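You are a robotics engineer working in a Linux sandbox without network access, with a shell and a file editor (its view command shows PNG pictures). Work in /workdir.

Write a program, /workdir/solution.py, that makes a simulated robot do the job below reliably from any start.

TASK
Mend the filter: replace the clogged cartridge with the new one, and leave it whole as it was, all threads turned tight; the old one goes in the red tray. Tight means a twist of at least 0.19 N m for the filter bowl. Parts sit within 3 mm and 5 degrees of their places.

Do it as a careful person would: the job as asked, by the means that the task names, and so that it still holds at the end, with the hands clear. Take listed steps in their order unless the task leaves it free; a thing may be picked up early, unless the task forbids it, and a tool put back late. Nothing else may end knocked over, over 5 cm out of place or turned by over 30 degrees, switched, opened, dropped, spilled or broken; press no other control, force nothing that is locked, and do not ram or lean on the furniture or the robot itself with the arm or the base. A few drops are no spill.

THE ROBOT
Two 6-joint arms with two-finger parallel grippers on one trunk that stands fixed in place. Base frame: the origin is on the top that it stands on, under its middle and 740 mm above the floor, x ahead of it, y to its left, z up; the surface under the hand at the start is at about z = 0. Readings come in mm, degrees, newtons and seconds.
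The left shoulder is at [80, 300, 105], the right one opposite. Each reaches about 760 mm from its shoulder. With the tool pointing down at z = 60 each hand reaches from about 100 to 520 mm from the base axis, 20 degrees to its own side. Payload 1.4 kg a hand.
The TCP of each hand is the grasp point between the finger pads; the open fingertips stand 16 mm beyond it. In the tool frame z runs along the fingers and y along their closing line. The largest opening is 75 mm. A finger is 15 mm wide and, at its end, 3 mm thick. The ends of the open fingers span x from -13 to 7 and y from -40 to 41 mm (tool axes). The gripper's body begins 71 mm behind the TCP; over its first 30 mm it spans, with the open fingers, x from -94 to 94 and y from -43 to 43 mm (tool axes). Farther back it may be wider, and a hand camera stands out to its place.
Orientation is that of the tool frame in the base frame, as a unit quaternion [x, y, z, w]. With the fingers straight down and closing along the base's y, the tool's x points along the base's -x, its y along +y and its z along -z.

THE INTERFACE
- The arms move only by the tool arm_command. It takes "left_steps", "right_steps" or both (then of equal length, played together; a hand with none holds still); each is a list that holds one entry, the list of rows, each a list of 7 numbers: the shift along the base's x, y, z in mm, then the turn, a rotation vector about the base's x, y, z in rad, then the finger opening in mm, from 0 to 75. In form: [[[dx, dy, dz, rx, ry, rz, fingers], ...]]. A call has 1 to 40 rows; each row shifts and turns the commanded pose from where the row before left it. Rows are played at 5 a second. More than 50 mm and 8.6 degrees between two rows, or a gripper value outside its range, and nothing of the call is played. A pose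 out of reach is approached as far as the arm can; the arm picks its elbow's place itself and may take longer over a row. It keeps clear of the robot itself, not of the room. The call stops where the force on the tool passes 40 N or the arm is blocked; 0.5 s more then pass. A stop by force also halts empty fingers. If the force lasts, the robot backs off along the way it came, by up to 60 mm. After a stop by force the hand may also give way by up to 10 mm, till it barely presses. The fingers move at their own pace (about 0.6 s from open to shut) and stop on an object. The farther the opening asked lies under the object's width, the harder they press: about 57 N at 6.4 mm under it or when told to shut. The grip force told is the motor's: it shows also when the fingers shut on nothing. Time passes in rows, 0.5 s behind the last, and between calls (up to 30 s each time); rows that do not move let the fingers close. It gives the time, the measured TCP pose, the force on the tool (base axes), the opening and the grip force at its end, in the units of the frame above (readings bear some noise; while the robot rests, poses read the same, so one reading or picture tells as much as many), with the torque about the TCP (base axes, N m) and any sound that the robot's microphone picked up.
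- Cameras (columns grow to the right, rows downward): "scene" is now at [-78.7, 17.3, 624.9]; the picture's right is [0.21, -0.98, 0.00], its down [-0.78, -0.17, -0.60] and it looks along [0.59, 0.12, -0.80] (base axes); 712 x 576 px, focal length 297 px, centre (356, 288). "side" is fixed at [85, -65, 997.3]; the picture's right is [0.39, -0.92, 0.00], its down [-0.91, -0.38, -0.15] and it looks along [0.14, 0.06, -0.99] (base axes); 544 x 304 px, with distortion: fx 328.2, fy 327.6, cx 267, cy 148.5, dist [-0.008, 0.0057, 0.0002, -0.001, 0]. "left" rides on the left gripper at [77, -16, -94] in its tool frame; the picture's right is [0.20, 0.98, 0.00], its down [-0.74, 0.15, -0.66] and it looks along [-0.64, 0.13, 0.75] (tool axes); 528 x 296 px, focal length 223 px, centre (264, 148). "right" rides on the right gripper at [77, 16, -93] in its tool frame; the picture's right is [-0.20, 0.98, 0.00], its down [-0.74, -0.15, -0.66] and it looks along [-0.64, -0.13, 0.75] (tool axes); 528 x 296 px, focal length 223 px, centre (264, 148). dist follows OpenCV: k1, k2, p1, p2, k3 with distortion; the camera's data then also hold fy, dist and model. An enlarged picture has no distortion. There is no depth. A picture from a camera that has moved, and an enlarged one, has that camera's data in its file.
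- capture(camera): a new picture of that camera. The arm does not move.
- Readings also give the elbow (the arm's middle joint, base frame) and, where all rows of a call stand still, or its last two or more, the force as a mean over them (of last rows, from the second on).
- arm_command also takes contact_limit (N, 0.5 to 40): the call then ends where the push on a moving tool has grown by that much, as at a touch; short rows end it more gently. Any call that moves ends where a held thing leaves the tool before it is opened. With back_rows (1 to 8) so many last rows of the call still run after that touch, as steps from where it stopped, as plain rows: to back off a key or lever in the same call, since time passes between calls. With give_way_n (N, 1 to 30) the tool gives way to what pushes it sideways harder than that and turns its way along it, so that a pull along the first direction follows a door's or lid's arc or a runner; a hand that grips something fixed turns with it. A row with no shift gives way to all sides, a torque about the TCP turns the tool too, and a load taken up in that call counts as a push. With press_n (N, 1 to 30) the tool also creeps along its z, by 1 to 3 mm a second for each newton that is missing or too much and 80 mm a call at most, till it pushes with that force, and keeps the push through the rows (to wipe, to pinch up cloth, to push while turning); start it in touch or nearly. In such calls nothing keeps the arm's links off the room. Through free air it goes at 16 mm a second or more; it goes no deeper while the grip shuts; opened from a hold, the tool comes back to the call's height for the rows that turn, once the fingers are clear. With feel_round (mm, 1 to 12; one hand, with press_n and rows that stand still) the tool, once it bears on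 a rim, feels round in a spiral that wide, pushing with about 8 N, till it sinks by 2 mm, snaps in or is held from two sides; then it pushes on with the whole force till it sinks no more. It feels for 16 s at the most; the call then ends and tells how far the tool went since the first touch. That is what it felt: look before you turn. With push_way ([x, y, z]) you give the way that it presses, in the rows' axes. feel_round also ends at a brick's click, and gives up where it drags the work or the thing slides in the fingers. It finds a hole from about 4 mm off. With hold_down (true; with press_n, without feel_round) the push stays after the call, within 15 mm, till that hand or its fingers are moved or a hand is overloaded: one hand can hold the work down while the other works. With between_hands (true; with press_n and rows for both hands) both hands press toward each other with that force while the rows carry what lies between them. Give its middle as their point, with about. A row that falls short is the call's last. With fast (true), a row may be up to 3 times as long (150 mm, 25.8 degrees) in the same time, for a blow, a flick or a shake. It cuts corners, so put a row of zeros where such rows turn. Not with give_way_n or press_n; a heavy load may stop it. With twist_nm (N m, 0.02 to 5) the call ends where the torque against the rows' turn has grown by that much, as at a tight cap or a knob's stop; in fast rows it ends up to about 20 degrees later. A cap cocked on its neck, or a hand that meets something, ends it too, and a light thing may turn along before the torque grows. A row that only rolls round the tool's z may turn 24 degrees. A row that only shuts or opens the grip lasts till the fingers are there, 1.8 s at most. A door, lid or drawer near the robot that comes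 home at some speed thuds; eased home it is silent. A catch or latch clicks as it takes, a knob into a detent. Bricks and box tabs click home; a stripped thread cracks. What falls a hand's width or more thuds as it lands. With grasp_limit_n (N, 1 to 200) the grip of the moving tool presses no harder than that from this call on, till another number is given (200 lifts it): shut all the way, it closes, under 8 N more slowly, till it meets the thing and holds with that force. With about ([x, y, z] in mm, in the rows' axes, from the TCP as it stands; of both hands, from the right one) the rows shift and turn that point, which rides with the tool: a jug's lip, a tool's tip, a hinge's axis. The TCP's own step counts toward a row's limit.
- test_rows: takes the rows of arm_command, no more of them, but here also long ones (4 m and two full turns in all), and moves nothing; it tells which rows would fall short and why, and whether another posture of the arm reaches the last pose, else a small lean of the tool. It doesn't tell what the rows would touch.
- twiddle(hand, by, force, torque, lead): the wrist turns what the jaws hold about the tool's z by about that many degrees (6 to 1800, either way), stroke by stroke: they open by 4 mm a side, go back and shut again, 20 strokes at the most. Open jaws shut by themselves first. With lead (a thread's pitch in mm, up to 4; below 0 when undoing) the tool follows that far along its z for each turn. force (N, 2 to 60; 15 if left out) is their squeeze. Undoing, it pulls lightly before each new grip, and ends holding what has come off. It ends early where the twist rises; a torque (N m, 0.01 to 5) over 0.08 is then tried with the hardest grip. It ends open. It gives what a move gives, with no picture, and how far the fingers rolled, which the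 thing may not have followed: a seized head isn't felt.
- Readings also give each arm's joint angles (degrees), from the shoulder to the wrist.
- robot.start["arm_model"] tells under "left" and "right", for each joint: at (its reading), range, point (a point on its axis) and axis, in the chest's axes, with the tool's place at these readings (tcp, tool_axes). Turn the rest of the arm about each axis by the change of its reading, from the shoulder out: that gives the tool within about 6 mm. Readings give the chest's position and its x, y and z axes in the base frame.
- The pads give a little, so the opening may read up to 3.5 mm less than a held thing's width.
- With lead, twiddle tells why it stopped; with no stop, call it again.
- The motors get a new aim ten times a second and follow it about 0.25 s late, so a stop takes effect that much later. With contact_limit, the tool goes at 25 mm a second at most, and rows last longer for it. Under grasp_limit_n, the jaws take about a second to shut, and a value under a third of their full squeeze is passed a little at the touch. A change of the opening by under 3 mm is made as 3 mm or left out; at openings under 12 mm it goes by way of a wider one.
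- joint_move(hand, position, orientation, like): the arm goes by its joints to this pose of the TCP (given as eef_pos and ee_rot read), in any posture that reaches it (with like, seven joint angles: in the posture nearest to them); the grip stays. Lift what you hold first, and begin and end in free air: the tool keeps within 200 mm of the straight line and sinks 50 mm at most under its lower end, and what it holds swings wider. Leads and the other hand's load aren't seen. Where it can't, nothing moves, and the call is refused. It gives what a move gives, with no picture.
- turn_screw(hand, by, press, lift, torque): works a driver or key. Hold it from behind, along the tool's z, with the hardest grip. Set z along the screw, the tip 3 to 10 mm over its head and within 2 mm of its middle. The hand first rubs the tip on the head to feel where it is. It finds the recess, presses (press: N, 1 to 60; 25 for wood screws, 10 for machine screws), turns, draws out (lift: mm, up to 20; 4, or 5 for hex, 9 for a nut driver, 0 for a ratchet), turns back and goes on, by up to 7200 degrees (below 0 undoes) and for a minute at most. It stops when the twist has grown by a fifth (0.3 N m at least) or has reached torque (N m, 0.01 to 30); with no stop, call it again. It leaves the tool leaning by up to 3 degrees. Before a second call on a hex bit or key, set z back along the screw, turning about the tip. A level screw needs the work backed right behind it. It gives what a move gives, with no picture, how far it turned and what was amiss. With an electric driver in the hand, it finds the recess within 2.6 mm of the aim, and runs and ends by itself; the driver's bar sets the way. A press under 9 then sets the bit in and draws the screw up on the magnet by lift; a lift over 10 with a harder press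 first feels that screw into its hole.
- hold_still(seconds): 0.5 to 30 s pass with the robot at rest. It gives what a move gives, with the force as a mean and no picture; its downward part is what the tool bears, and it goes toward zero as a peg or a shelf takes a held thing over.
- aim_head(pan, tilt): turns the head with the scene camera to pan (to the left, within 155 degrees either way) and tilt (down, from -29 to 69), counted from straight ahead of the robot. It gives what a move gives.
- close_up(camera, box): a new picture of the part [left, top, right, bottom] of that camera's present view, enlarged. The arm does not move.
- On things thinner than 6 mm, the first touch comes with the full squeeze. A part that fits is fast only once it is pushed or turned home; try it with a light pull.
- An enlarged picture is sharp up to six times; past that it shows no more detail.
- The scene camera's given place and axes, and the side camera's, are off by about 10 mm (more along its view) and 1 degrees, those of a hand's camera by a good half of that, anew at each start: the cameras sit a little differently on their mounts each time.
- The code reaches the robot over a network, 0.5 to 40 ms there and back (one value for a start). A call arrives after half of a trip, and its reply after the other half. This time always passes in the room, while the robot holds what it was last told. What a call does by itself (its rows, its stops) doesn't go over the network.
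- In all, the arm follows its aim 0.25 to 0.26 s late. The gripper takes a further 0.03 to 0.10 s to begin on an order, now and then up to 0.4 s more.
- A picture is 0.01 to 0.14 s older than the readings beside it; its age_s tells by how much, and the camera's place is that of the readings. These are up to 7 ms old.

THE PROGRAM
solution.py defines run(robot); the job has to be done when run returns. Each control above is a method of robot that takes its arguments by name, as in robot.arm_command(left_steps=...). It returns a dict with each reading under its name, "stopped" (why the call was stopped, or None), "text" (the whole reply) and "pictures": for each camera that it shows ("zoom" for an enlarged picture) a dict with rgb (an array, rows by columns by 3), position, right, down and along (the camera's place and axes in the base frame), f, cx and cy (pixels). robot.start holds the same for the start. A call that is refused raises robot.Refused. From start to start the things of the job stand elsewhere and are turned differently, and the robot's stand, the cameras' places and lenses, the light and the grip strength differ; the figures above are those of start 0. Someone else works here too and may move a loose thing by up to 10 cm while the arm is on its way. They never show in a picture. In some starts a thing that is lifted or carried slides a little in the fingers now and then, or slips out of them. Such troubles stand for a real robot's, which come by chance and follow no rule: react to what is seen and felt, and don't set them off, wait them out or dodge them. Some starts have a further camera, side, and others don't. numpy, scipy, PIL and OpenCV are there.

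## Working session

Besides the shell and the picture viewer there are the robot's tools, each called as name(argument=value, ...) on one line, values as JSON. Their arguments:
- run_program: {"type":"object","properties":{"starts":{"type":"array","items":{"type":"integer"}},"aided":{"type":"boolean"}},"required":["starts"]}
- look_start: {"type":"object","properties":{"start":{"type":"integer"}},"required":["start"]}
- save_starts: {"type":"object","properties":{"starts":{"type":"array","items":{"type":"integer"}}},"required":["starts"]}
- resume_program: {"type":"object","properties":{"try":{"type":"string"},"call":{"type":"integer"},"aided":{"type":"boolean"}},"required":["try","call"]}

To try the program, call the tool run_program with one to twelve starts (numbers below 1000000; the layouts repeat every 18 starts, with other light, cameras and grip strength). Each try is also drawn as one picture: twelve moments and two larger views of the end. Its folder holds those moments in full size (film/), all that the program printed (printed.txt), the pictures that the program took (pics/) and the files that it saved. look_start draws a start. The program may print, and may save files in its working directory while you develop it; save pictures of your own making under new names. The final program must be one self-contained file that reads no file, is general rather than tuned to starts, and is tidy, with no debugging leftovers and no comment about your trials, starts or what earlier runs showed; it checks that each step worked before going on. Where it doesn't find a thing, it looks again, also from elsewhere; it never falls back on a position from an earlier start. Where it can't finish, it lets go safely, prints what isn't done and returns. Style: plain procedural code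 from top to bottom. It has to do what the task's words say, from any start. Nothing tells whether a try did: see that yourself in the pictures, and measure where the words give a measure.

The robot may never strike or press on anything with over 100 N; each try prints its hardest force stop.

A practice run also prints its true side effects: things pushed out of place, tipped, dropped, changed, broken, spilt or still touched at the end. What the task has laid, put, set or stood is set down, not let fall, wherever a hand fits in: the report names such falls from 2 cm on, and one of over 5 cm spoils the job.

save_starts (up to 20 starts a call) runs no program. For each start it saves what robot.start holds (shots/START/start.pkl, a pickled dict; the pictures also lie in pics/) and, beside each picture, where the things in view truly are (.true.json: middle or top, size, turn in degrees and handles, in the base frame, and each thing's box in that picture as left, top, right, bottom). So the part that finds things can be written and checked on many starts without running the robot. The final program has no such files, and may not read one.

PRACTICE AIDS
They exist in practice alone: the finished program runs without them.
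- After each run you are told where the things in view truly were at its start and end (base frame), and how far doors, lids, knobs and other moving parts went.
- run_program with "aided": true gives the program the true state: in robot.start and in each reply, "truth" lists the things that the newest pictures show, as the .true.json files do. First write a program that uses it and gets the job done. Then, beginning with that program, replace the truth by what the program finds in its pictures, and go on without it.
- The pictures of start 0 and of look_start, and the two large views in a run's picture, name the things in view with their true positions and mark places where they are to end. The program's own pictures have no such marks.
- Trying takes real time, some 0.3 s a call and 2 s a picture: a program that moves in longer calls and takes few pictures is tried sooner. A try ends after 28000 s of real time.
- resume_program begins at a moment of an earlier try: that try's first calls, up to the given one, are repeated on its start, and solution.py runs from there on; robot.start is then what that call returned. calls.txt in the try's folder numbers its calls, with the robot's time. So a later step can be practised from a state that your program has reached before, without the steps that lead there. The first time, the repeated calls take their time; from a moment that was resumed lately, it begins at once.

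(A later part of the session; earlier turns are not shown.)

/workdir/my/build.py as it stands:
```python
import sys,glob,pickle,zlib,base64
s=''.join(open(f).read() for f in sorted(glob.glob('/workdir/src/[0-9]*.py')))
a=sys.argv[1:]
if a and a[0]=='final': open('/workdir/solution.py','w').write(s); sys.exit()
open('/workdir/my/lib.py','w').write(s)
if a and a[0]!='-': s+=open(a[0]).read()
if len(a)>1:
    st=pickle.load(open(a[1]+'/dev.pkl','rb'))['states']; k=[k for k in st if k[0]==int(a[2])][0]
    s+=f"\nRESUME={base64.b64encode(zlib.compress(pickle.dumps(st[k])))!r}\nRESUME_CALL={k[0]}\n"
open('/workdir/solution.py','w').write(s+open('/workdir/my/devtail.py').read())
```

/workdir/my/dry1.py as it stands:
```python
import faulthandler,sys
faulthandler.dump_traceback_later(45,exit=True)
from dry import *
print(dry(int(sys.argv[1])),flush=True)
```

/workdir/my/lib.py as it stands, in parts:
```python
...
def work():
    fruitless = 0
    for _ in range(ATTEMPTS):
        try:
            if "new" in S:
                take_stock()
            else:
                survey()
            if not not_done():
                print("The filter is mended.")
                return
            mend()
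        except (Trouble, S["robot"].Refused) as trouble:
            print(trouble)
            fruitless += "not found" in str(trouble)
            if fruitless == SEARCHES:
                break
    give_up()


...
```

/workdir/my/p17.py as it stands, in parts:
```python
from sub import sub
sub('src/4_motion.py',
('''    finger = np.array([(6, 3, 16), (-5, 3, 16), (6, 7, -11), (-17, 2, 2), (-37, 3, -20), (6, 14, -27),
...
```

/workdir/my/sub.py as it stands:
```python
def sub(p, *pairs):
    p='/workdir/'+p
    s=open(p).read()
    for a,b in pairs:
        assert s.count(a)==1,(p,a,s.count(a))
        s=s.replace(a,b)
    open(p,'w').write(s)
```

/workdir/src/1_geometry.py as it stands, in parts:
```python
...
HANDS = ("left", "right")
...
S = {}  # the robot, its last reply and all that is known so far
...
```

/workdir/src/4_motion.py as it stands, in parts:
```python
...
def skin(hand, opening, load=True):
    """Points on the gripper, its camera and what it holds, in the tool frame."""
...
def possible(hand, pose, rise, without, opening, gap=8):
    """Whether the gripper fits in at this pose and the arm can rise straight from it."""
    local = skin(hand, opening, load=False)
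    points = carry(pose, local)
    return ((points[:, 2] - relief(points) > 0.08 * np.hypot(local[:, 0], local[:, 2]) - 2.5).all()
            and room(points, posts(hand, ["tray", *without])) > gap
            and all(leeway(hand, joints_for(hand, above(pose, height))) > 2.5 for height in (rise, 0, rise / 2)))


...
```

View /workdir/my/v1.png

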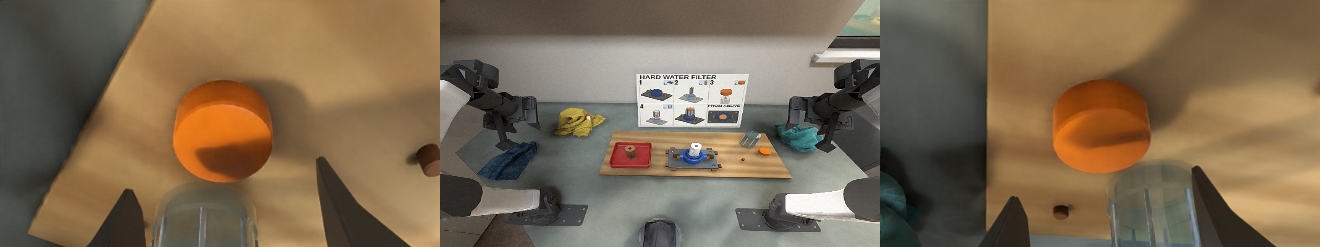

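```bash
cd /workdir; cat > my/p19.py <<'E'
from sub import sub
sub('src/4_motion.py',
('''    """Whether the gripper fits in at this pose and the arm can rise straight from it."""
    local = skin(hand, opening, load=False)
''','''    """Whether the gripper fits in at this pose, open and closed on a part, and the arm can rise straight from it."""
    local = np.vstack([skin(hand, opening - closing, load=False) for closing in (0, 24)])
'''))
E
PYTHONPATH=my python3 my/p19.py; python3 my/build.py -
seq 0 17 | OMP_NUM_THREADS=1 timeout 500 xargs -P2 -n1 python3 my/dry1.py | sed -E 's/The filter is mended./OK/; s/bowl:r0\/[0-9]+\/75 //; s/cap:r0[^ ]* meet[^ ]* ->old\[0, 0\] //' | cut -c1-170
cat > my/e43.py <<'E'

def resumed():
    global ATTEMPTS
    ATTEMPTS=8
    for h in HANDS: S[h].setdefault("failed",[])
    work()
E
python3 my/build.py my/e43.py runs/045_start319 193
```

```text
0: ->bowl[35, -165] ->cap[5, -255] new:r0/10/58 cap:r40/10/66 bowl:r0/19/75 OK calls 160 t 273 cpu 6
1: ->bowl[35, -165] ->cap[80, -75] new:r0/10/58 cap:r-60/13/66 bowl:r0/22/75 OK calls 163 t 290 cpu 7
2: ->bowl[65, -135] ->cap[-25, -270] new:r0/10/58 cap:r20/10/66 bowl:r0/19/75 OK calls 160 t 271 cpu 6
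3: ->bowl[-10, -240] ->cap[35, -150] new:l81/1/58 meet20,20 ->new[-100, -210] new:r0/10/58 cap:r-40/13/66 bowl:r0/22/75 OK calls 188 t 325 cpu 9
4: ->bowl[35, -165] ->cap[5, -255] new:r0/10/58 cap:r0/10/66 bowl:r0/19/75 OK calls 160 t 272 cpu 6
5: ->bowl[35, -195] ->cap[-25, -270] new:r0/10/58 cap:r40/10/66 bowl:r0/16/75 OK calls 160 t 274 cpu 6
6: ->bowl[-10, -240] ->cap[35, -150] new:r0/10/58 cap:r-40/13/66 bowl:r0/22/75 OK calls 163 t 287 cpu 7
7: ->bowl[35, -180] ->cap[80, -90] new:r0/13/58 cap:r-20/13/66 bowl:r0/22/75 OK calls 163 t 289 cpu 8
8: ->bowl[35, -165] ->cap[5, -255] new:r-20/10/58 cap:r0/10/66 bowl:r0/19/75 OK calls 160 t 273 cpu 6
9: ->bowl[50, -150] ->cap[-100, -270] new:r-40/10/58 cap:r-40/10/66 bowl:r0/16/75 OK calls 160 t 276 cpu 6
10: ->bowl[-85, -270] ->cap[65, -120] new:r0/10/58 cap:r0/10/66 bowl:r-20/16/75 OK calls 160 t 276 cpu 6
11: ->bowl[-10, -240] ->cap[-100, -225] new:r0/10/58 cap:r-20/13/66 bowl:r0/22/75 OK calls 160 t 272 cpu 7
12: ->bowl[-10, -240] ->cap[35, -150] new:r0/13/58 cap:r-40/13/66 bowl:r0/22/75 OK calls 163 t 288 cpu 7
13: ->bowl[35, -165] ->cap[5, -255] new:r-65/1/58 meet20,20 ->new[80, 105] new:r0/19/58 cap:r0/10/66 bowl:r0/19/75 OK calls 185 t 313 cpu 8
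14: ->bowl[-10, -240] ->cap[35, -150] new:r0/16/58 cap:r-60/16/66 bowl:r0/25/75 OK calls 163 t 291 cpu 8
15: ->bowl[35, -165] ->cap[-25, -270] new:r0/10/58 cap:r40/10/66 bowl:r0/16/75 OK calls 160 t 271 cpu 6
16: ->bowl[-10, -240] ->cap[80, 0] new:r0/10/58 cap:r0/10/66 bowl:r0/16/75 OK calls 160 t 270 cpu 6
17: ->bowl[35, -165] ->cap[5, -255] new:r0/10/58 cap:r40/10/66 bowl:r0/19/75 OK calls 160 t 273 cpu 6
```

resume_program(try="045_start319", call=193, aided=true)

```text
start 319: the program ran to its end; ended at 632 s after 285 calls; force stops 0; side effects: none; picture: runs/058_start319/film.png
truly, at the start (base frame, mm): new cartridge middle [150.0, -200.0, 16.0], turned 85.0 degrees; centring cap middle [300.0, -50.0, 126.0], turned -90.0 degrees; filter bowl middle [300.0, -50.0, 98.0], turned -90.0 degrees; clogged cartridge middle [300.0, -50.0, 91.0], turned -90.0 degrees; scrap tray top [310.0, 155.0, 16.0], turned -90.0 degrees; yellow t-shirt middle [526.0, 406.0, 35.0], its own corners (two of the hem, then the upper outer ends) [[622.0, 420.0, 2.0], [535.0, 440.0, 2.0], [450.0, 473.0, 1.0], [565.0, 319.0, 1.0]], the middle of its top edge [440.0, 356.0, 9.0], 22% lying open; red tray middle [310.0, 155.0, 27.0], turned -90.0 degrees; teal t-shirt middle [439.0, -458.0, 29.0], its own corners (two of the hem, then the upper outer ends) [[493.0, -442.0, 1.0], [481.0, -505.0, 1.0], [447.0, -558.0, 2.0], [394.0, -442.0, 1.0]], the middle of its top edge [444.0, -512.0, 27.0], 21% lying open; filter parts board middle [345.0, -50.0, 12.0], turned -90.0 degrees; filter head middle [300.0, -50.0, 42.0], turned -90.0 degrees; filter leaflet middle [623.0, -50.0, 133.0], turned -92.0 degrees
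truly, at the end (base frame, mm): new cartridge middle [299.0, -50.0, 91.0], turned -144.0 degrees; centring cap middle [299.0, -50.0, 126.0], turned -51.0 degrees; filter bowl middle [300.0, -50.0, 98.0], turned -59.0 degrees; clogged cartridge middle [309.0, 155.0, 51.0], turned 90.0 degrees; scrap tray top [310.0, 155.0, 16.0], turned -90.0 degrees; teal t-shirt middle [439.0, -458.0, 29.0], its own corners (two of the hem, then the upper outer ends) [[493.0, -442.0, 1.0], [481.0, -505.0, 1.0], [447.0, -558.0, 2.0], [394.0, -442.0, 1.0]], the middle of its top edge [444.0, -512.0, 27.0], 21% lying open; red tray middle [310.0, 155.0, 27.0], turned -90.0 degrees; yellow t-shirt middle [526.0, 406.0, 35.0], its own corners (two of the hem, then the upper outer ends) [[622.0, 420.0, 2.0], [535.0, 440.0, 2.0], [450.0, 473.0, 1.0], [565.0, 319.0, 1.0]], the middle of its top edge [440.0, 356.0, 9.0], 22% lying open; filter head middle [300.0, -50.0, 42.0], turned -90.0 degrees; filter parts board middle [345.0, -50.0, 12.0], turned -90.0 degrees
out of reach
the hands cannot meet
The filter is mended.
```

```bash
cd /workdir; rm -rf src_v11; cp -r src src_v11; python3 my/build.py final; wc -l solution.py; awk 'length>120' solution.py; grep -nE "truth|open\(|pickle|DEV|import " solution.py; python3 - <<'E'
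import ast,re
s=open('/workdir/solution.py').read(); t=ast.parse(s)
names=[n.name for n in t.body if isinstance(n,(ast.FunctionDef,ast.ClassDef))]+[x.id for n in t.body if isinstance(n,ast.Assign) for g in n.targets for x in ast.walk(g) if isinstance(x,ast.Name)]
print('unused',[n for n in names if len(re.findall(r'\b'+n+r'\b',s))<2])
import builtins,symtable
top=symtable.symtable(s,'s','exec'); G={x.get_name() for x in top.get_symbols() if x.is_assigned() or x.is_imported() or x.is_namespace()}
def walk(tb):
    for x in tb.get_symbols():
        if x.is_global() and x.is_referenced() and x.get_name() not in G and not hasattr(builtins,x.get_name()): print('undefined',x.get_name())
    for c in tb.get_children(): walk(c)
walk(top)
E
md5sum solution.py
```

```text
1714 solution.py
7:import itertools
9:import cv2
10:import numpy as np
11:from scipy.spatial.transform import Rotation
unused ['run']
c9b3898c5770f040702d92d66e6e68ea  solution.py
```

run_program(starts=[5400,5401,5402,5403,5404,5405,5406,5407,5408,5409,5410,5413])

```text
start 5400: the program ran to its end; ended at 562 s after 398 calls; force stops 0; side effects: none; picture: runs/059_start5400/film.png
truly, at the start (base frame, mm): new cartridge middle [211.0, -148.0, 47.0], turned 58.0 degrees; centring cap middle [250.0, 0.0, 126.0], turned -90.0 degrees; filter bowl middle [250.0, 0.0, 98.0], turned -90.0 degrees; clogged cartridge middle [250.0, 0.0, 91.0], turned -90.0 degrees; scrap tray top [260.0, 205.0, 16.0], turned -90.0 degrees; teal t-shirt middle [389.0, -408.0, 29.0], its own corners (two of the hem, then the upper outer ends) [[443.0, -392.0, 1.0], [431.0, -455.0, 1.0], [397.0, -508.0, 2.0], [344.0, -392.0, 1.0]], the middle of its top edge [394.0, -462.0, 27.0], 21% lying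 open; red tray middle [260.0, 205.0, 27.0], turned -90.0 degrees; yellow t-shirt middle [476.0, 456.0, 35.0], its own corners (two of the hem, then the upper outer ends) [[572.0, 470.0, 2.0], [485.0, 490.0, 2.0], [400.0, 523.0, 1.0], [515.0, 369.0, 1.0]], the middle of its top edge [390.0, 406.0, 9.0], 22% lying open; filter leaflet middle [567.0, 15.0, 133.0], turned -89.0 degrees; filter parts board middle [295.0, 0.0, 12.0], turned -90.0 degrees; filter head middle [250.0, 0.0, 42.0], turned -90.0 degrees
truly, at the end (base frame, mm): new cartridge middle [249.0, 1.0, 91.0], turned 67.0 degrees; centring cap middle [249.0, 1.0, 126.0], turned -90.0 degrees; filter bowl middle [250.0, 1.0, 98.0], turned -57.0 degrees; clogged cartridge middle [260.0, 204.0, 51.0], turned 90.0 degrees; scrap tray top [260.0, 205.0, 16.0], turned -90.0 degrees; teal t-shirt middle [389.0, -408.0, 29.0], its own corners (two of the hem, then the upper outer ends) [[443.0, -392.0, 1.0], [431.0, -455.0, 1.0], [397.0, -508.0, 2.0], [344.0, -392.0, 1.0]], the middle of its top edge [394.0, -462.0, 27.0], 21% lying open; red tray middle [260.0, 205.0, 27.0], turned -90.0 degrees; yellow t-shirt middle [476.0, 456.0, 35.0], its own corners (two of the hem, then the upper outer ends) [[572.0, 470.0, 2.0], [485.0, 490.0, 2.0], [400.0, 523.0, 1.0], [515.0, 369.0, 1.0]], the middle of its top edge [390.0, 406.0, 9.0], 22% lying open; filter head middle [250.0, 1.0, 42.0], turned -90.0 degrees; filter parts board middle [295.0, 0.0, 12.0], turned -90.0 degrees
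the bowl is not where it was
The filter is mended.

start 5401: the program ran to its end; ended at 500 s after 346 calls; force stops 0; side effects: none; picture: runs/059_start5401/film.png
truly, at the start (base frame, mm): new cartridge middle [303.0, -250.0, 47.0], turned -54.0 degrees; centring cap middle [300.0, 0.0, 126.0], turned -90.0 degrees; filter bowl middle [300.0, 0.0, 98.0], turned -90.0 degrees; clogged cartridge middle [300.0, 0.0, 91.0], turned -90.0 degrees; scrap tray top [310.0, 205.0, 16.0], turned -90.0 degrees; teal t-shirt middle [439.0, -408.0, 29.0], its own corners (two of the hem, then the upper outer ends) [[493.0, -392.0, 1.0], [481.0, -455.0, 1.0], [447.0, -508.0, 2.0], [394.0, -392.0, 1.0]], the middle of its top edge [444.0, -462.0, 27.0], 21% lying open; red tray middle [310.0, 205.0, 27.0], turned -90.0 degrees; yellow t-shirt middle [526.0, 456.0, 35.0], its own corners (two of the hem, then the upper outer ends) [[622.0, 470.0, 2.0], [535.0, 490.0, 2.0], [450.0, 523.0, 1.0], [565.0, 369.0, 1.0]], the middle of its top edge [440.0, 406.0, 9.0], 22% lying open; filter parts board middle [345.0, 0.0, 12.0], turned -90.0 degrees; filter head middle [300.0, 0.0, 42.0], turned -90.0 degrees; filter leaflet middle [620.0, 16.0, 133.0], turned -87.0 degrees
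truly, at the end (base frame, mm): new cartridge middle [301.0, 0.0, 91.0], turned -16.0 degrees; centring cap middle [300.0, 0.0, 126.0], turned -87.0 degrees; filter bowl middle [300.0, 0.0, 98.0], turned -55.0 degrees; clogged cartridge middle [311.0, 204.0, 51.0], turned 130.0 degrees; scrap tray top [310.0, 205.0, 16.0], turned -90.0 degrees; red tray middle [310.0, 205.0, 27.0], turned -90.0 degrees; teal t-shirt middle [439.0, -408.0, 29.0], its own corners (two of the hem, then the upper outer ends) [[493.0, -392.0, 1.0], [481.0, -455.0, 1.0], [447.0, -508.0, 2.0], [394.0, -392.0, 1.0]], the middle of its top edge [444.0, -462.0, 27.0], 21% lying open; yellow t-shirt middle [526.0, 456.0, 35.0], its own corners (two of the hem, then the upper outer ends) [[622.0, 470.0, 2.0], [535.0, 490.0, 2.0], [450.0, 523.0, 1.0], [565.0, 369.0, 1.0]], the middle of its top edge [440.0, 406.0, 9.0], 22% lying open; filter head middle [300.0, 0.0, 42.0], turned -90.0 degrees; filter parts board middle [345.0, 0.0, 12.0], turned -90.0 degrees
The filter is mended.

start 5402: the program ran to its end; ended at 694 s after 436 calls; force stops 0; side effects: none; picture: runs/059_start5402/film.png
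truly, at the start (base frame, mm): new cartridge middle [328.0, -241.0, 47.0], turned -56.0 degrees; centring cap middle [300.0, -50.0, 126.0], turned -90.0 degrees; filter bowl middle [300.0, -50.0, 98.0], turned -90.0 degrees; clogged cartridge middle [300.0, -50.0, 91.0], turned -90.0 degrees; scrap tray top [310.0, 155.0, 16.0], turned -90.0 degrees; yellow t-shirt middle [526.0, 406.0, 35.0], its own corners (two of the hem, then the upper outer ends) [[622.0, 420.0, 2.0], [535.0, 440.0, 2.0], [450.0, 473.0, 1.0], [565.0, 319.0, 1.0]], the middle of its top edge [440.0, 356.0, 9.0], 22% lying open; red tray middle [310.0, 155.0, 27.0], turned -90.0 degrees; teal t-shirt middle [439.0, -458.0, 29.0], its own corners (two of the hem, then the upper outer ends) [[493.0, -442.0, 1.0], [481.0, -505.0, 1.0], [447.0, -558.0, 2.0], [394.0, -442.0, 1.0]], the middle of its top edge [444.0, -512.0, 27.0], 21% lying open; filter parts board middle [345.0, -50.0, 12.0], turned -90.0 degrees; filter head middle [300.0, -50.0, 42.0], turned -90.0 degrees; filter leaflet middle [608.0, -49.0, 133.0], turned -85.0 degrees
truly, at the end (base frame, mm): new cartridge middle [300.0, -49.0, 91.0], turned -27.0 degrees; centring cap middle [300.0, -49.0, 126.0], turned -94.0 degrees; filter bowl middle [300.0, -50.0, 98.0], turned 167.0 degrees; clogged cartridge middle [309.0, 153.0, 51.0], turned 88.0 degrees; scrap tray top [310.0, 155.0, 16.0], turned -90.0 degrees; teal t-shirt middle [439.0, -458.0, 29.0], its own corners (two of the hem, then the upper outer ends) [[493.0, -442.0, 1.0], [481.0, -505.0, 1.0], [447.0, -558.0, 2.0], [394.0, -442.0, 1.0]], the middle of its top edge [444.0, -512.0, 27.0], 21% lying open; red tray middle [310.0, 155.0, 27.0], turned -90.0 degrees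; yellow t-shirt middle [526.0, 406.0, 35.0], its own corners (two of the hem, then the upper outer ends) [[622.0, 420.0, 2.0], [535.0, 440.0, 2.0], [450.0, 473.0, 1.0], [565.0, 319.0, 1.0]], the middle of its top edge [440.0, 356.0, 9.0], 22% lying open; filter head middle [300.0, -50.0, 42.0], turned -90.0 degrees; filter parts board middle [345.0, -50.0, 12.0], turned -90.0 degrees
stopped in row 13 (right hand): the held thing left the tool; the commanded pose is now the measured one
the bowl is not where it was
The filter is mended.

start 5403: the program ran to its end; ended at 609 s after 422 calls; force stops 0; side effects: none; picture: runs/059_start5403/film.png
truly, at the start (base frame, mm): new cartridge middle [155.0, -82.0, 15.0], turned 83.0 degrees; centring cap middle [300.0, 0.0, 126.0], turned -90.0 degrees; filter bowl middle [300.0, 0.0, 98.0], turned -90.0 degrees; clogged cartridge middle [300.0, 0.0, 91.0], turned -90.0 degrees; scrap tray top [310.0, 205.0, 16.0], turned -90.0 degrees; teal t-shirt middle [439.0, -408.0, 29.0], its own corners (two of the hem, then the upper outer ends) [[493.0, -392.0, 1.0], [481.0, -455.0, 1.0], [447.0, -508.0, 2.0], [394.0, -392.0, 1.0]], the middle of its top edge [444.0, -462.0, 27.0], 21% lying open; red tray middle [310.0, 205.0, 27.0], turned -90.0 degrees; yellow t-shirt middle [526.0, 456.0, 35.0], its own corners (two of the hem, then the upper outer ends) [[622.0, 470.0, 2.0], [535.0, 490.0, 2.0], [450.0, 523.0, 1.0], [565.0, 369.0, 1.0]], the middle of its top edge [440.0, 406.0, 9.0], 22% lying open; filter parts board middle [345.0, 0.0, 12.0], turned -90.0 degrees; filter head middle [300.0, 0.0, 42.0], turned -90.0 degrees; filter leaflet middle [612.0, 9.0, 133.0], turned -87.0 degrees
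truly, at the end (base frame, mm): new cartridge middle [301.0, 0.0, 91.0], turned -151.0 degrees; centring cap middle [302.0, 0.0, 126.0], turned -98.0 degrees; filter bowl middle [300.0, 0.0, 98.0], turned -177.0 degrees; clogged cartridge middle [309.0, 206.0, 51.0], turned 131.0 degrees; scrap tray top [310.0, 205.0, 16.0], turned -90.0 degrees; red tray middle [310.0, 205.0, 27.0], turned -90.0 degrees; teal t-shirt middle [439.0, -408.0, 29.0], its own corners (two of the hem, then the upper outer ends) [[493.0, -392.0, 1.0], [481.0, -455.0, 1.0], [447.0, -508.0, 2.0], [394.0, -392.0, 1.0]], the middle of its top edge [444.0, -462.0, 27.0], 21% lying open; yellow t-shirt middle [526.0, 456.0, 35.0], its own corners (two of the hem, then the upper outer ends) [[622.0, 470.0, 2.0], [535.0, 490.0, 2.0], [450.0, 523.0, 1.0], [565.0, 369.0, 1.0]], the middle of its top edge [440.0, 406.0, 9.0], 22% lying open; filter head middle [300.0, 0.0, 42.0], turned -90.0 degrees; filter parts board middle [345.0, 0.0, 12.0], turned -90.0 degrees
the cap is not where it was
The filter is mended.

start 5404: the program ran to its end; ended at 494 s after 348 calls; force stops 0; side effects: none; picture: runs/059_start5404/film.png
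truly, at the start (base frame, mm): new cartridge middle [191.0, -172.0, 47.0], turned -142.0 degrees; centring cap middle [250.0, -50.0, 126.0], turned -90.0 degrees; filter bowl middle [250.0, -50.0, 98.0], turned -90.0 degrees; clogged cartridge middle [250.0, -50.0, 91.0], turned -90.0 degrees; scrap tray top [260.0, 155.0, 16.0], turned -90.0 degrees; yellow t-shirt middle [476.0, 406.0, 35.0], its own corners (two of the hem, then the upper outer ends) [[572.0, 420.0, 2.0], [485.0, 440.0, 2.0], [400.0, 473.0, 1.0], [515.0, 319.0, 1.0]], the middle of its top edge [390.0, 356.0, 9.0], 22% lying open; teal t-shirt middle [389.0, -458.0, 29.0], its own corners (two of the hem, then the upper outer ends) [[443.0, -442.0, 1.0], [431.0, -505.0, 1.0], [397.0, -558.0, 2.0], [344.0, -442.0, 1.0]], the middle of its top edge [394.0, -512.0, 27.0], 21% lying open; red tray middle [260.0, 155.0, 27.0], turned -90.0 degrees; filter parts board middle [295.0, -50.0, 12.0], turned -90.0 degrees; filter leaflet middle [572.0, -61.0, 133.0], turned -92.0 degrees; filter head middle [250.0, -50.0, 42.0], turned -90.0 degrees
truly, at the end (base frame, mm): new cartridge middle [249.0, -51.0, 91.0], turned -135.0 degrees; centring cap middle [249.0, -51.0, 126.0], turned -90.0 degrees; filter bowl middle [250.0, -50.0, 98.0], turned -65.0 degrees; clogged cartridge middle [258.0, 155.0, 51.0], turned 84.0 degrees; scrap tray top [260.0, 155.0, 16.0], turned -90.0 degrees; teal t-shirt middle [389.0, -458.0, 29.0], its own corners (two of the hem, then the upper outer ends) [[443.0, -442.0, 1.0], [431.0, -505.0, 1.0], [397.0, -558.0, 2.0], [344.0, -442.0, 1.0]], the middle of its top edge [394.0, -512.0, 27.0], 21% lying open; yellow t-shirt middle [476.0, 406.0, 35.0], its own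 corners (two of the hem, then the upper outer ends) [[572.0, 420.0, 2.0], [485.0, 440.0, 2.0], [400.0, 473.0, 1.0], [515.0, 319.0, 1.0]], the middle of its top edge [390.0, 356.0, 9.0], 22% lying open; red tray middle [260.0, 155.0, 27.0], turned -90.0 degrees; filter head middle [250.0, -50.0, 42.0], turned -90.0 degrees; filter parts board middle [295.0, -50.0, 12.0], turned -90.0 degrees; filter leaflet middle [572.0, -61.0, 133.0], turned -92.0 degrees
The filter is mended.

start 5405: the program ran to its end; ended at 572 s after 435 calls; force stops 0; side effects: none; picture: runs/059_start5405/film.png
truly, at the start (base frame, mm): new cartridge middle [343.0, -153.0, 47.0], turned 153.0 degrees; centring cap middle [250.0, -50.0, 126.0], turned -90.0 degrees; filter bowl middle [250.0, -50.0, 98.0], turned -90.0 degrees; clogged cartridge middle [250.0, -50.0, 91.0], turned -90.0 degrees; scrap tray top [260.0, 155.0, 16.0], turned -90.0 degrees; yellow t-shirt middle [476.0, 406.0, 35.0], its own corners (two of the hem, then the upper outer ends) [[572.0, 420.0, 2.0], [485.0, 440.0, 2.0], [400.0, 473.0, 1.0], [515.0, 319.0, 1.0]], the middle of its top edge [390.0, 356.0, 9.0], 22% lying open; teal t-shirt middle [389.0, -458.0, 29.0], its own corners (two of the hem, then the upper outer ends) [[443.0, -442.0, 1.0], [431.0, -505.0, 1.0], [397.0, -558.0, 2.0], [344.0, -442.0, 1.0]], the middle of its top edge [394.0, -512.0, 27.0], 21% lying open; red tray middle [260.0, 155.0, 27.0], turned -90.0 degrees; filter parts board middle [295.0, -50.0, 12.0], turned -90.0 degrees; filter leaflet middle [572.0, -48.0, 133.0], turned -87.0 degrees; filter head middle [250.0, -50.0, 42.0], turned -90.0 degrees
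truly, at the end (base frame, mm): new cartridge middle [249.0, -50.0, 91.0], turned 179.0 degrees; centring cap middle [248.0, -51.0, 126.0], turned -82.0 degrees; filter bowl middle [250.0, -50.0, 98.0], turned -68.0 degrees; clogged cartridge middle [259.0, 157.0, 51.0], turned 116.0 degrees; scrap tray top [260.0, 155.0, 16.0], turned -90.0 degrees; teal t-shirt middle [389.0, -458.0, 29.0], its own corners (two of the hem, then the upper outer ends) [[443.0, -442.0, 1.0], [431.0, -505.0, 1.0], [397.0, -558.0, 2.0], [344.0, -442.0, 1.0]], the middle of its top edge [394.0, -512.0, 27.0], 21% lying open; yellow t-shirt middle [476.0, 406.0, 35.0], its own corners (two of the hem, then the upper outer ends) [[572.0, 420.0, 2.0], [485.0, 440.0, 2.0], [400.0, 473.0, 1.0], [515.0, 319.0, 1.0]], the middle of its top edge [390.0, 356.0, 9.0], 22% lying open; red tray middle [260.0, 155.0, 27.0], turned -90.0 degrees; filter head middle [250.0, -50.0, 42.0], turned -90.0 degrees; filter parts board middle [295.0, -50.0, 12.0], turned -90.0 degrees; filter leaflet middle [572.0, -48.0, 133.0], turned -87.0 degrees
The filter is mended.

start 5406: the program ran to its end; ended at 520 s after 373 calls; force stops 0; side effects: none; picture: runs/059_start5406/film.png
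truly, at the start (base frame, mm): new cartridge middle [259.0, -150.0, 47.0], turned -80.0 degrees; centring cap middle [300.0, 0.0, 126.0], turned -90.0 degrees; filter bowl middle [300.0, 0.0, 98.0], turned -90.0 degrees; clogged cartridge middle [300.0, 0.0, 91.0], turned -90.0 degrees; scrap tray top [310.0, 205.0, 16.0], turned -90.0 degrees; teal t-shirt middle [439.0, -408.0, 29.0], its own corners (two of the hem, then the upper outer ends) [[493.0, -392.0, 1.0], [481.0, -455.0, 1.0], [447.0, -508.0, 2.0], [394.0, -392.0, 1.0]], the middle of its top edge [444.0, -462.0, 27.0], 21% lying open; red tray middle [310.0, 205.0, 27.0], turned -90.0 degrees; yellow t-shirt middle [526.0, 456.0, 35.0], its own corners (two of the hem, then the upper outer ends) [[622.0, 470.0, 2.0], [535.0, 490.0, 2.0], [450.0, 523.0, 1.0], [565.0, 369.0, 1.0]], the middle of its top edge [440.0, 406.0, 9.0], 22% lying open; filter parts board middle [345.0, 0.0, 12.0], turned -90.0 degrees; filter head middle [300.0, 0.0, 42.0], turned -90.0 degrees; filter leaflet middle [612.0, -3.0, 133.0], turned -91.0 degrees
truly, at the end (base frame, mm): new cartridge middle [299.0, -1.0, 91.0], turned -67.0 degrees; centring cap middle [298.0, -1.0, 126.0], turned -66.0 degrees; filter bowl middle [299.0, -1.0, 98.0], turned -27.0 degrees; clogged cartridge middle [310.0, 203.0, 51.0], turned 109.0 degrees; scrap tray top [310.0, 204.0, 16.0], turned -90.0 degrees; red tray middle [310.0, 204.0, 27.0], turned -90.0 degrees; teal t-shirt middle [439.0, -408.0, 29.0], its own corners (two of the hem, then the upper outer ends) [[493.0, -392.0, 1.0], [481.0, -455.0, 1.0], [447.0, -508.0, 2.0], [394.0, -392.0, 1.0]], the middle of its top edge [444.0, -462.0, 27.0], 21% lying open; yellow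 t-shirt middle [526.0, 456.0, 35.0], its own corners (two of the hem, then the upper outer ends) [[622.0, 470.0, 2.0], [535.0, 490.0, 2.0], [450.0, 523.0, 1.0], [565.0, 369.0, 1.0]], the middle of its top edge [440.0, 406.0, 9.0], 22% lying open; filter head middle [299.0, -1.0, 42.0], turned -90.0 degrees; filter parts board middle [345.0, -1.0, 12.0], turned -90.0 degrees
The filter is mended.

start 5407: the program ran to its end; ended at 519 s after 362 calls; force stops 0; side effects: none; picture: runs/059_start5407/film.png
truly, at the start (base frame, mm): new cartridge middle [246.0, -207.0, 47.0], turned 12.0 degrees; centring cap middle [250.0, 50.0, 126.0], turned -90.0 degrees; filter bowl middle [250.0, 50.0, 98.0], turned -90.0 degrees; clogged cartridge middle [250.0, 50.0, 91.0], turned -90.0 degrees; scrap tray top [260.0, 255.0, 16.0], turned -90.0 degrees; teal t-shirt middle [389.0, -358.0, 29.0], its own corners (two of the hem, then the upper outer ends) [[443.0, -342.0, 1.0], [431.0, -405.0, 1.0], [397.0, -458.0, 2.0], [344.0, -342.0, 1.0]], the middle of its top edge [394.0, -412.0, 27.0], 21% lying open; red tray middle [260.0, 255.0, 27.0], turned -90.0 degrees; yellow t-shirt middle [476.0, 506.0, 35.0], its own corners (two of the hem, then the upper outer ends) [[572.0, 520.0, 2.0], [485.0, 540.0, 2.0], [400.0, 573.0, 1.0], [515.0, 419.0, 1.0]], the middle of its top edge [390.0, 456.0, 9.0], 22% lying open; filter parts board middle [295.0, 50.0, 12.0], turned -90.0 degrees; filter head middle [250.0, 50.0, 42.0], turned -90.0 degrees; filter leaflet middle [567.0, 43.0, 133.0], turned -89.0 degrees
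truly, at the end (base frame, mm): new cartridge middle [251.0, 50.0, 91.0], turned -32.0 degrees; centring cap middle [250.0, 50.0, 126.0], turned -169.0 degrees; filter bowl middle [250.0, 50.0, 98.0], turned 160.0 degrees; clogged cartridge middle [257.0, 256.0, 51.0], turned 137.0 degrees; scrap tray top [260.0, 255.0, 16.0], turned -90.0 degrees; teal t-shirt middle [389.0, -358.0, 29.0], its own corners (two of the hem, then the upper outer ends) [[443.0, -342.0, 1.0], [431.0, -405.0, 1.0], [397.0, -458.0, 2.0], [344.0, -342.0, 1.0]], the middle of its top edge [394.0, -412.0, 27.0], 21% lying open; red tray middle [260.0, 255.0, 27.0], turned -90.0 degrees; yellow t-shirt middle [476.0, 506.0, 35.0], its own corners (two of the hem, then the upper outer ends) [[572.0, 520.0, 2.0], [485.0, 540.0, 2.0], [400.0, 573.0, 1.0], [515.0, 419.0, 1.0]], the middle of its top edge [390.0, 456.0, 9.0], 22% lying open; filter head middle [250.0, 50.0, 42.0], turned -90.0 degrees; filter parts board middle [295.0, 50.0, 12.0], turned -90.0 degrees; filter leaflet middle [567.0, 43.0, 133.0], turned -89.0 degrees
The filter is mended.

start 5408: the program ran to its end; ended at 524 s after 369 calls; force stops 0; side effects: none; picture: runs/059_start5408/film.png
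truly, at the start (base frame, mm): new cartridge middle [168.0, -225.0, 47.0], turned -125.0 degrees; centring cap middle [250.0, -50.0, 126.0], turned -90.0 degrees; filter bowl middle [250.0, -50.0, 98.0], turned -90.0 degrees; clogged cartridge middle [250.0, -50.0, 91.0], turned -90.0 degrees; scrap tray top [260.0, 155.0, 16.0], turned -90.0 degrees; yellow t-shirt middle [476.0, 406.0, 35.0], its own corners (two of the hem, then the upper outer ends) [[572.0, 420.0, 2.0], [485.0, 440.0, 2.0], [400.0, 473.0, 1.0], [515.0, 319.0, 1.0]], the middle of its top edge [390.0, 356.0, 9.0], 22% lying open; teal t-shirt middle [389.0, -458.0, 29.0], its own corners (two of the hem, then the upper outer ends) [[443.0, -442.0, 1.0], [431.0, -505.0, 1.0], [397.0, -558.0, 2.0], [344.0, -442.0, 1.0]], the middle of its top edge [394.0, -512.0, 27.0], 21% lying open; red tray middle [260.0, 155.0, 27.0], turned -90.0 degrees; filter leaflet middle [562.0, -69.0, 133.0], turned -85.0 degrees; filter parts board middle [295.0, -50.0, 12.0], turned -90.0 degrees; filter head middle [250.0, -50.0, 42.0], turned -90.0 degrees
truly, at the end (base frame, mm): new cartridge middle [249.0, -50.0, 91.0], turned -149.0 degrees; centring cap middle [249.0, -50.0, 126.0], turned -47.0 degrees; filter bowl middle [250.0, -49.0, 98.0], turned -68.0 degrees; clogged cartridge middle [261.0, 155.0, 51.0], turned 110.0 degrees; scrap tray top [260.0, 155.0, 16.0], turned -90.0 degrees; teal t-shirt middle [389.0, -458.0, 29.0], its own corners (two of the hem, then the upper outer ends) [[443.0, -442.0, 1.0], [431.0, -505.0, 1.0], [397.0, -558.0, 2.0], [344.0, -442.0, 1.0]], the middle of its top edge [394.0, -512.0, 27.0], 21% lying open; yellow t-shirt middle [476.0, 406.0, 35.0], its own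 corners (two of the hem, then the upper outer ends) [[572.0, 420.0, 2.0], [485.0, 440.0, 2.0], [400.0, 473.0, 1.0], [515.0, 319.0, 1.0]], the middle of its top edge [390.0, 356.0, 9.0], 22% lying open; red tray middle [260.0, 155.0, 27.0], turned -90.0 degrees; filter head middle [250.0, -49.0, 42.0], turned -90.0 degrees; filter parts board middle [295.0, -50.0, 12.0], turned -90.0 degrees; filter leaflet middle [562.0, -69.0, 133.0], turned -85.0 degrees
The filter is mended.

start 5409: the program ran to its end; ended at 528 s after 375 calls; force stops 0; side effects: none; picture: runs/059_start5409/film.png
truly, at the start (base frame, mm): new cartridge middle [167.0, -242.0, 47.0], turned -33.0 degrees; centring cap middle [250.0, -50.0, 126.0], turned -90.0 degrees; filter bowl middle [250.0, -50.0, 98.0], turned -90.0 degrees; clogged cartridge middle [250.0, -50.0, 91.0], turned -90.0 degrees; scrap tray top [260.0, 155.0, 16.0], turned -90.0 degrees; yellow t-shirt middle [476.0, 406.0, 35.0], its own corners (two of the hem, then the upper outer ends) [[572.0, 420.0, 2.0], [485.0, 440.0, 2.0], [400.0, 473.0, 1.0], [515.0, 319.0, 1.0]], the middle of its top edge [390.0, 356.0, 9.0], 22% lying open; teal t-shirt middle [389.0, -458.0, 29.0], its own corners (two of the hem, then the upper outer ends) [[443.0, -442.0, 1.0], [431.0, -505.0, 1.0], [397.0, -558.0, 2.0], [344.0, -442.0, 1.0]], the middle of its top edge [394.0, -512.0, 27.0], 21% lying open; red tray middle [260.0, 155.0, 27.0], turned -90.0 degrees; filter parts board middle [295.0, -50.0, 12.0], turned -90.0 degrees; filter head middle [250.0, -50.0, 42.0], turned -90.0 degrees; filter leaflet middle [568.0, -30.0, 133.0], turned -88.0 degrees
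truly, at the end (base frame, mm): new cartridge middle [249.0, -51.0, 91.0], turned 2.0 degrees; centring cap middle [249.0, -52.0, 126.0], turned -9.0 degrees; filter bowl middle [250.0, -50.0, 98.0], turned -63.0 degrees; clogged cartridge middle [260.0, 156.0, 51.0], turned 85.0 degrees; scrap tray top [260.0, 155.0, 16.0], turned -90.0 degrees; teal t-shirt middle [389.0, -458.0, 29.0], its own corners (two of the hem, then the upper outer ends) [[443.0, -442.0, 1.0], [431.0, -505.0, 1.0], [397.0, -558.0, 2.0], [344.0, -442.0, 1.0]], the middle of its top edge [394.0, -512.0, 27.0], 21% lying open; yellow t-shirt middle [476.0, 406.0, 35.0], its own corners (two of the hem, then the upper outer ends) [[572.0, 420.0, 2.0], [485.0, 440.0, 2.0], [400.0, 473.0, 1.0], [515.0, 319.0, 1.0]], the middle of its top edge [390.0, 356.0, 9.0], 22% lying open; red tray middle [260.0, 155.0, 27.0], turned -90.0 degrees; filter head middle [250.0, -50.0, 42.0], turned -90.0 degrees; filter parts board middle [295.0, -50.0, 12.0], turned -90.0 degrees
stopped in row 5 (right hand): the held thing left the tool; the commanded pose is now the measured one
The filter is mended.

start 5410: the program ran to its end; ended at 488 s after 351 calls; force stops 0; side effects: none; picture: runs/059_start5410/film.png
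truly, at the start (base frame, mm): new cartridge middle [295.0, -272.0, 47.0], turned 99.0 degrees; centring cap middle [250.0, -100.0, 126.0], turned -90.0 degrees; filter bowl middle [250.0, -100.0, 98.0], turned -90.0 degrees; clogged cartridge middle [250.0, -100.0, 91.0], turned -90.0 degrees; scrap tray top [260.0, 105.0, 16.0], turned -90.0 degrees; yellow t-shirt middle [476.0, 356.0, 35.0], its own corners (two of the hem, then the upper outer ends) [[572.0, 370.0, 2.0], [485.0, 390.0, 2.0], [400.0, 423.0, 1.0], [515.0, 269.0, 1.0]], the middle of its top edge [390.0, 306.0, 9.0], 22% lying open; teal t-shirt middle [389.0, -508.0, 29.0], its own corners (two of the hem, then the upper outer ends) [[443.0, -492.0, 1.0], [431.0, -555.0, 1.0], [397.0, -608.0, 2.0], [344.0, -492.0, 1.0]], the middle of its top edge [394.0, -562.0, 27.0], 21% lying open; filter parts board middle [295.0, -100.0, 12.0], turned -90.0 degrees; red tray middle [260.0, 105.0, 27.0], turned -90.0 degrees; filter leaflet middle [565.0, -94.0, 133.0], turned -92.0 degrees; filter head middle [250.0, -100.0, 42.0], turned -90.0 degrees
truly, at the end (base frame, mm): new cartridge middle [249.0, -100.0, 91.0], turned 130.0 degrees; centring cap middle [250.0, -100.0, 126.0], turned -99.0 degrees; filter bowl middle [250.0, -100.0, 98.0], turned -44.0 degrees; clogged cartridge middle [258.0, 107.0, 51.0], turned 75.0 degrees; scrap tray top [260.0, 105.0, 16.0], turned -90.0 degrees; yellow t-shirt middle [476.0, 356.0, 35.0], its own corners (two of the hem, then the upper outer ends) [[572.0, 370.0, 2.0], [485.0, 390.0, 2.0], [400.0, 423.0, 1.0], [515.0, 269.0, 1.0]], the middle of its top edge [390.0, 306.0, 9.0], 22% lying open; teal t-shirt middle [389.0, -508.0, 29.0], its own corners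 (two of the hem, then the upper outer ends) [[443.0, -492.0, 1.0], [431.0, -555.0, 1.0], [397.0, -608.0, 2.0], [344.0, -492.0, 1.0]], the middle of its top edge [394.0, -562.0, 27.0], 21% lying open; red tray middle [260.0, 105.0, 27.0], turned -90.0 degrees; filter head middle [250.0, -100.0, 42.0], turned -90.0 degrees; filter parts board middle [295.0, -100.0, 12.0], turned -90.0 degrees; filter leaflet middle [565.0, -94.0, 133.0], turned -92.0 degrees
The filter is mended.

start 5413: the program ran to its end; ended at 577 s after 410 calls; force stops 0; side effects: none; picture: runs/059_start5413/film.png
truly, at the start (base frame, mm): new cartridge middle [150.0, -200.0, 16.0], turned 85.0 degrees; centring cap middle [300.0, -50.0, 126.0], turned -90.0 degrees; filter bowl middle [300.0, -50.0, 98.0], turned -90.0 degrees; clogged cartridge middle [300.0, -50.0, 91.0], turned -90.0 degrees; scrap tray top [310.0, 155.0, 16.0], turned -90.0 degrees; yellow t-shirt middle [526.0, 406.0, 35.0], its own corners (two of the hem, then the upper outer ends) [[622.0, 420.0, 2.0], [535.0, 440.0, 2.0], [450.0, 473.0, 1.0], [565.0, 319.0, 1.0]], the middle of its top edge [440.0, 356.0, 9.0], 22% lying open; red tray middle [310.0, 155.0, 27.0], turned -90.0 degrees; teal t-shirt middle [439.0, -458.0, 29.0], its own corners (two of the hem, then the upper outer ends) [[493.0, -442.0, 1.0], [481.0, -505.0, 1.0], [447.0, -558.0, 2.0], [394.0, -442.0, 1.0]], the middle of its top edge [444.0, -512.0, 27.0], 21% lying open; filter parts board middle [345.0, -50.0, 12.0], turned -90.0 degrees; filter head middle [300.0, -50.0, 42.0], turned -90.0 degrees; filter leaflet middle [623.0, -50.0, 133.0], turned -92.0 degrees
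truly, at the end (base frame, mm): new cartridge middle [300.0, -50.0, 91.0], turned 75.0 degrees; centring cap middle [300.0, -50.0, 126.0], turned -89.0 degrees; filter bowl middle [300.0, -50.0, 98.0], turned -61.0 degrees; clogged cartridge middle [310.0, 156.0, 51.0], turned 89.0 degrees; scrap tray top [310.0, 155.0, 16.0], turned -90.0 degrees; teal t-shirt middle [439.0, -458.0, 29.0], its own corners (two of the hem, then the upper outer ends) [[493.0, -442.0, 1.0], [481.0, -505.0, 1.0], [447.0, -558.0, 2.0], [394.0, -442.0, 1.0]], the middle of its top edge [444.0, -512.0, 27.0], 21% lying open; red tray middle [310.0, 155.0, 27.0], turned -90.0 degrees; yellow t-shirt middle [526.0, 406.0, 35.0], its own corners (two of the hem, then the upper outer ends) [[622.0, 420.0, 2.0], [535.0, 440.0, 2.0], [450.0, 473.0, 1.0], [565.0, 319.0, 1.0]], the middle of its top edge [440.0, 356.0, 9.0], 22% lying open; filter head middle [300.0, -50.0, 42.0], turned -90.0 degrees; filter parts board middle [345.0, -50.0, 12.0], turned -90.0 degrees
The filter is mended.
```

```bash
cd /workdir; cp solution.py final_solution.py; md5sum solution.py final_solution.py; for s in 5402 5407 5401 5409; do echo $s $(grep hold_still runs/059_start$s/calls.txt | awk '{print $1}' | tr '\n' ' ') "of" $(wc -l < runs/059_start$s/calls.txt); done; ls runs/059_start5402/film | tr '\n' ' '; python3 - <<'E'
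import cv2,glob,numpy as np
ims=[]
for d in sorted(glob.glob('/workdir/runs/059_*')):
    f=sorted(glob.glob(d+'/pics/*.png'),key=lambda f:int(f.split('/')[-1].split('_')[0]))
    im=cv2.resize(cv2.imread(f[-3]),(320,259)); cv2.putText(im,d[-4:],(5,20),0,.7,(255,255,255),2); ims.append(im)
cv2.imwrite('/workdir/my/v1.png',np.vstack([np.hstack(ims[i:i+4]) for i in (0,4,8)]))
E
```

```text
c9b3898c5770f040702d92d66e6e68ea  solution.py
c9b3898c5770f040702d92d66e6e68ea  final_solution.py
5402 110 297 425 432 of 436
5407 351 358 of 362
5401 335 342 of 346
5409 195 364 371 of 375
00_0s.png 01_32s.png 02_52s.png 03_92s.png 04_134s.png 05_190s.png 06_230s.png 07_330s.png 08_444s.png 09_586s.png 10_653s.png 11_694s.png 
```

View /workdir/my/v1.png

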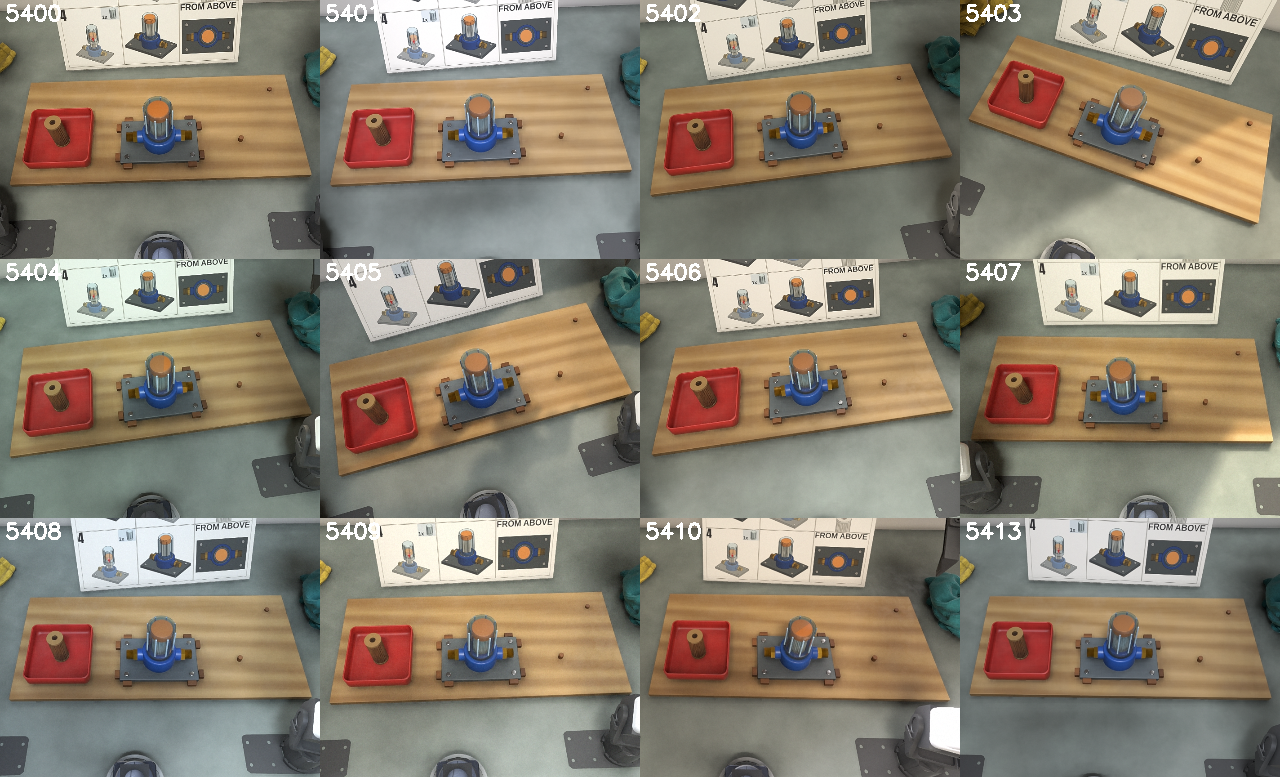

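```bash
cd /workdir && md5sum solution.py final_solution.py && ls -d */ | head -50 && ls -d tries/059* 2>/dev/null; find . -maxdepth 2 -name '059_*' | head -20
```

```text
c9b3898c5770f040702d92d66e6e68ea  solution.py
c9b3898c5770f040702d92d66e6e68ea  final_solution.py
__pycache__/
my/
pics/
runs/
shots/
src/
src_v1/
src_v10/
src_v11/
src_v2/
src_v3/
src_v4/
src_v5/
src_v6/
src_v7/
src_v8/
src_v9/
start0/
./runs/059_start5405
./runs/059_start5407
./runs/059_start5404
./runs/059_start5409
./runs/059_start5403
./runs/059_start5402
./runs/059_start5401
./runs/059_start5413
./runs/059_start5410
./runs/059_start5406
./runs/059_start5408
./runs/059_start5400
```

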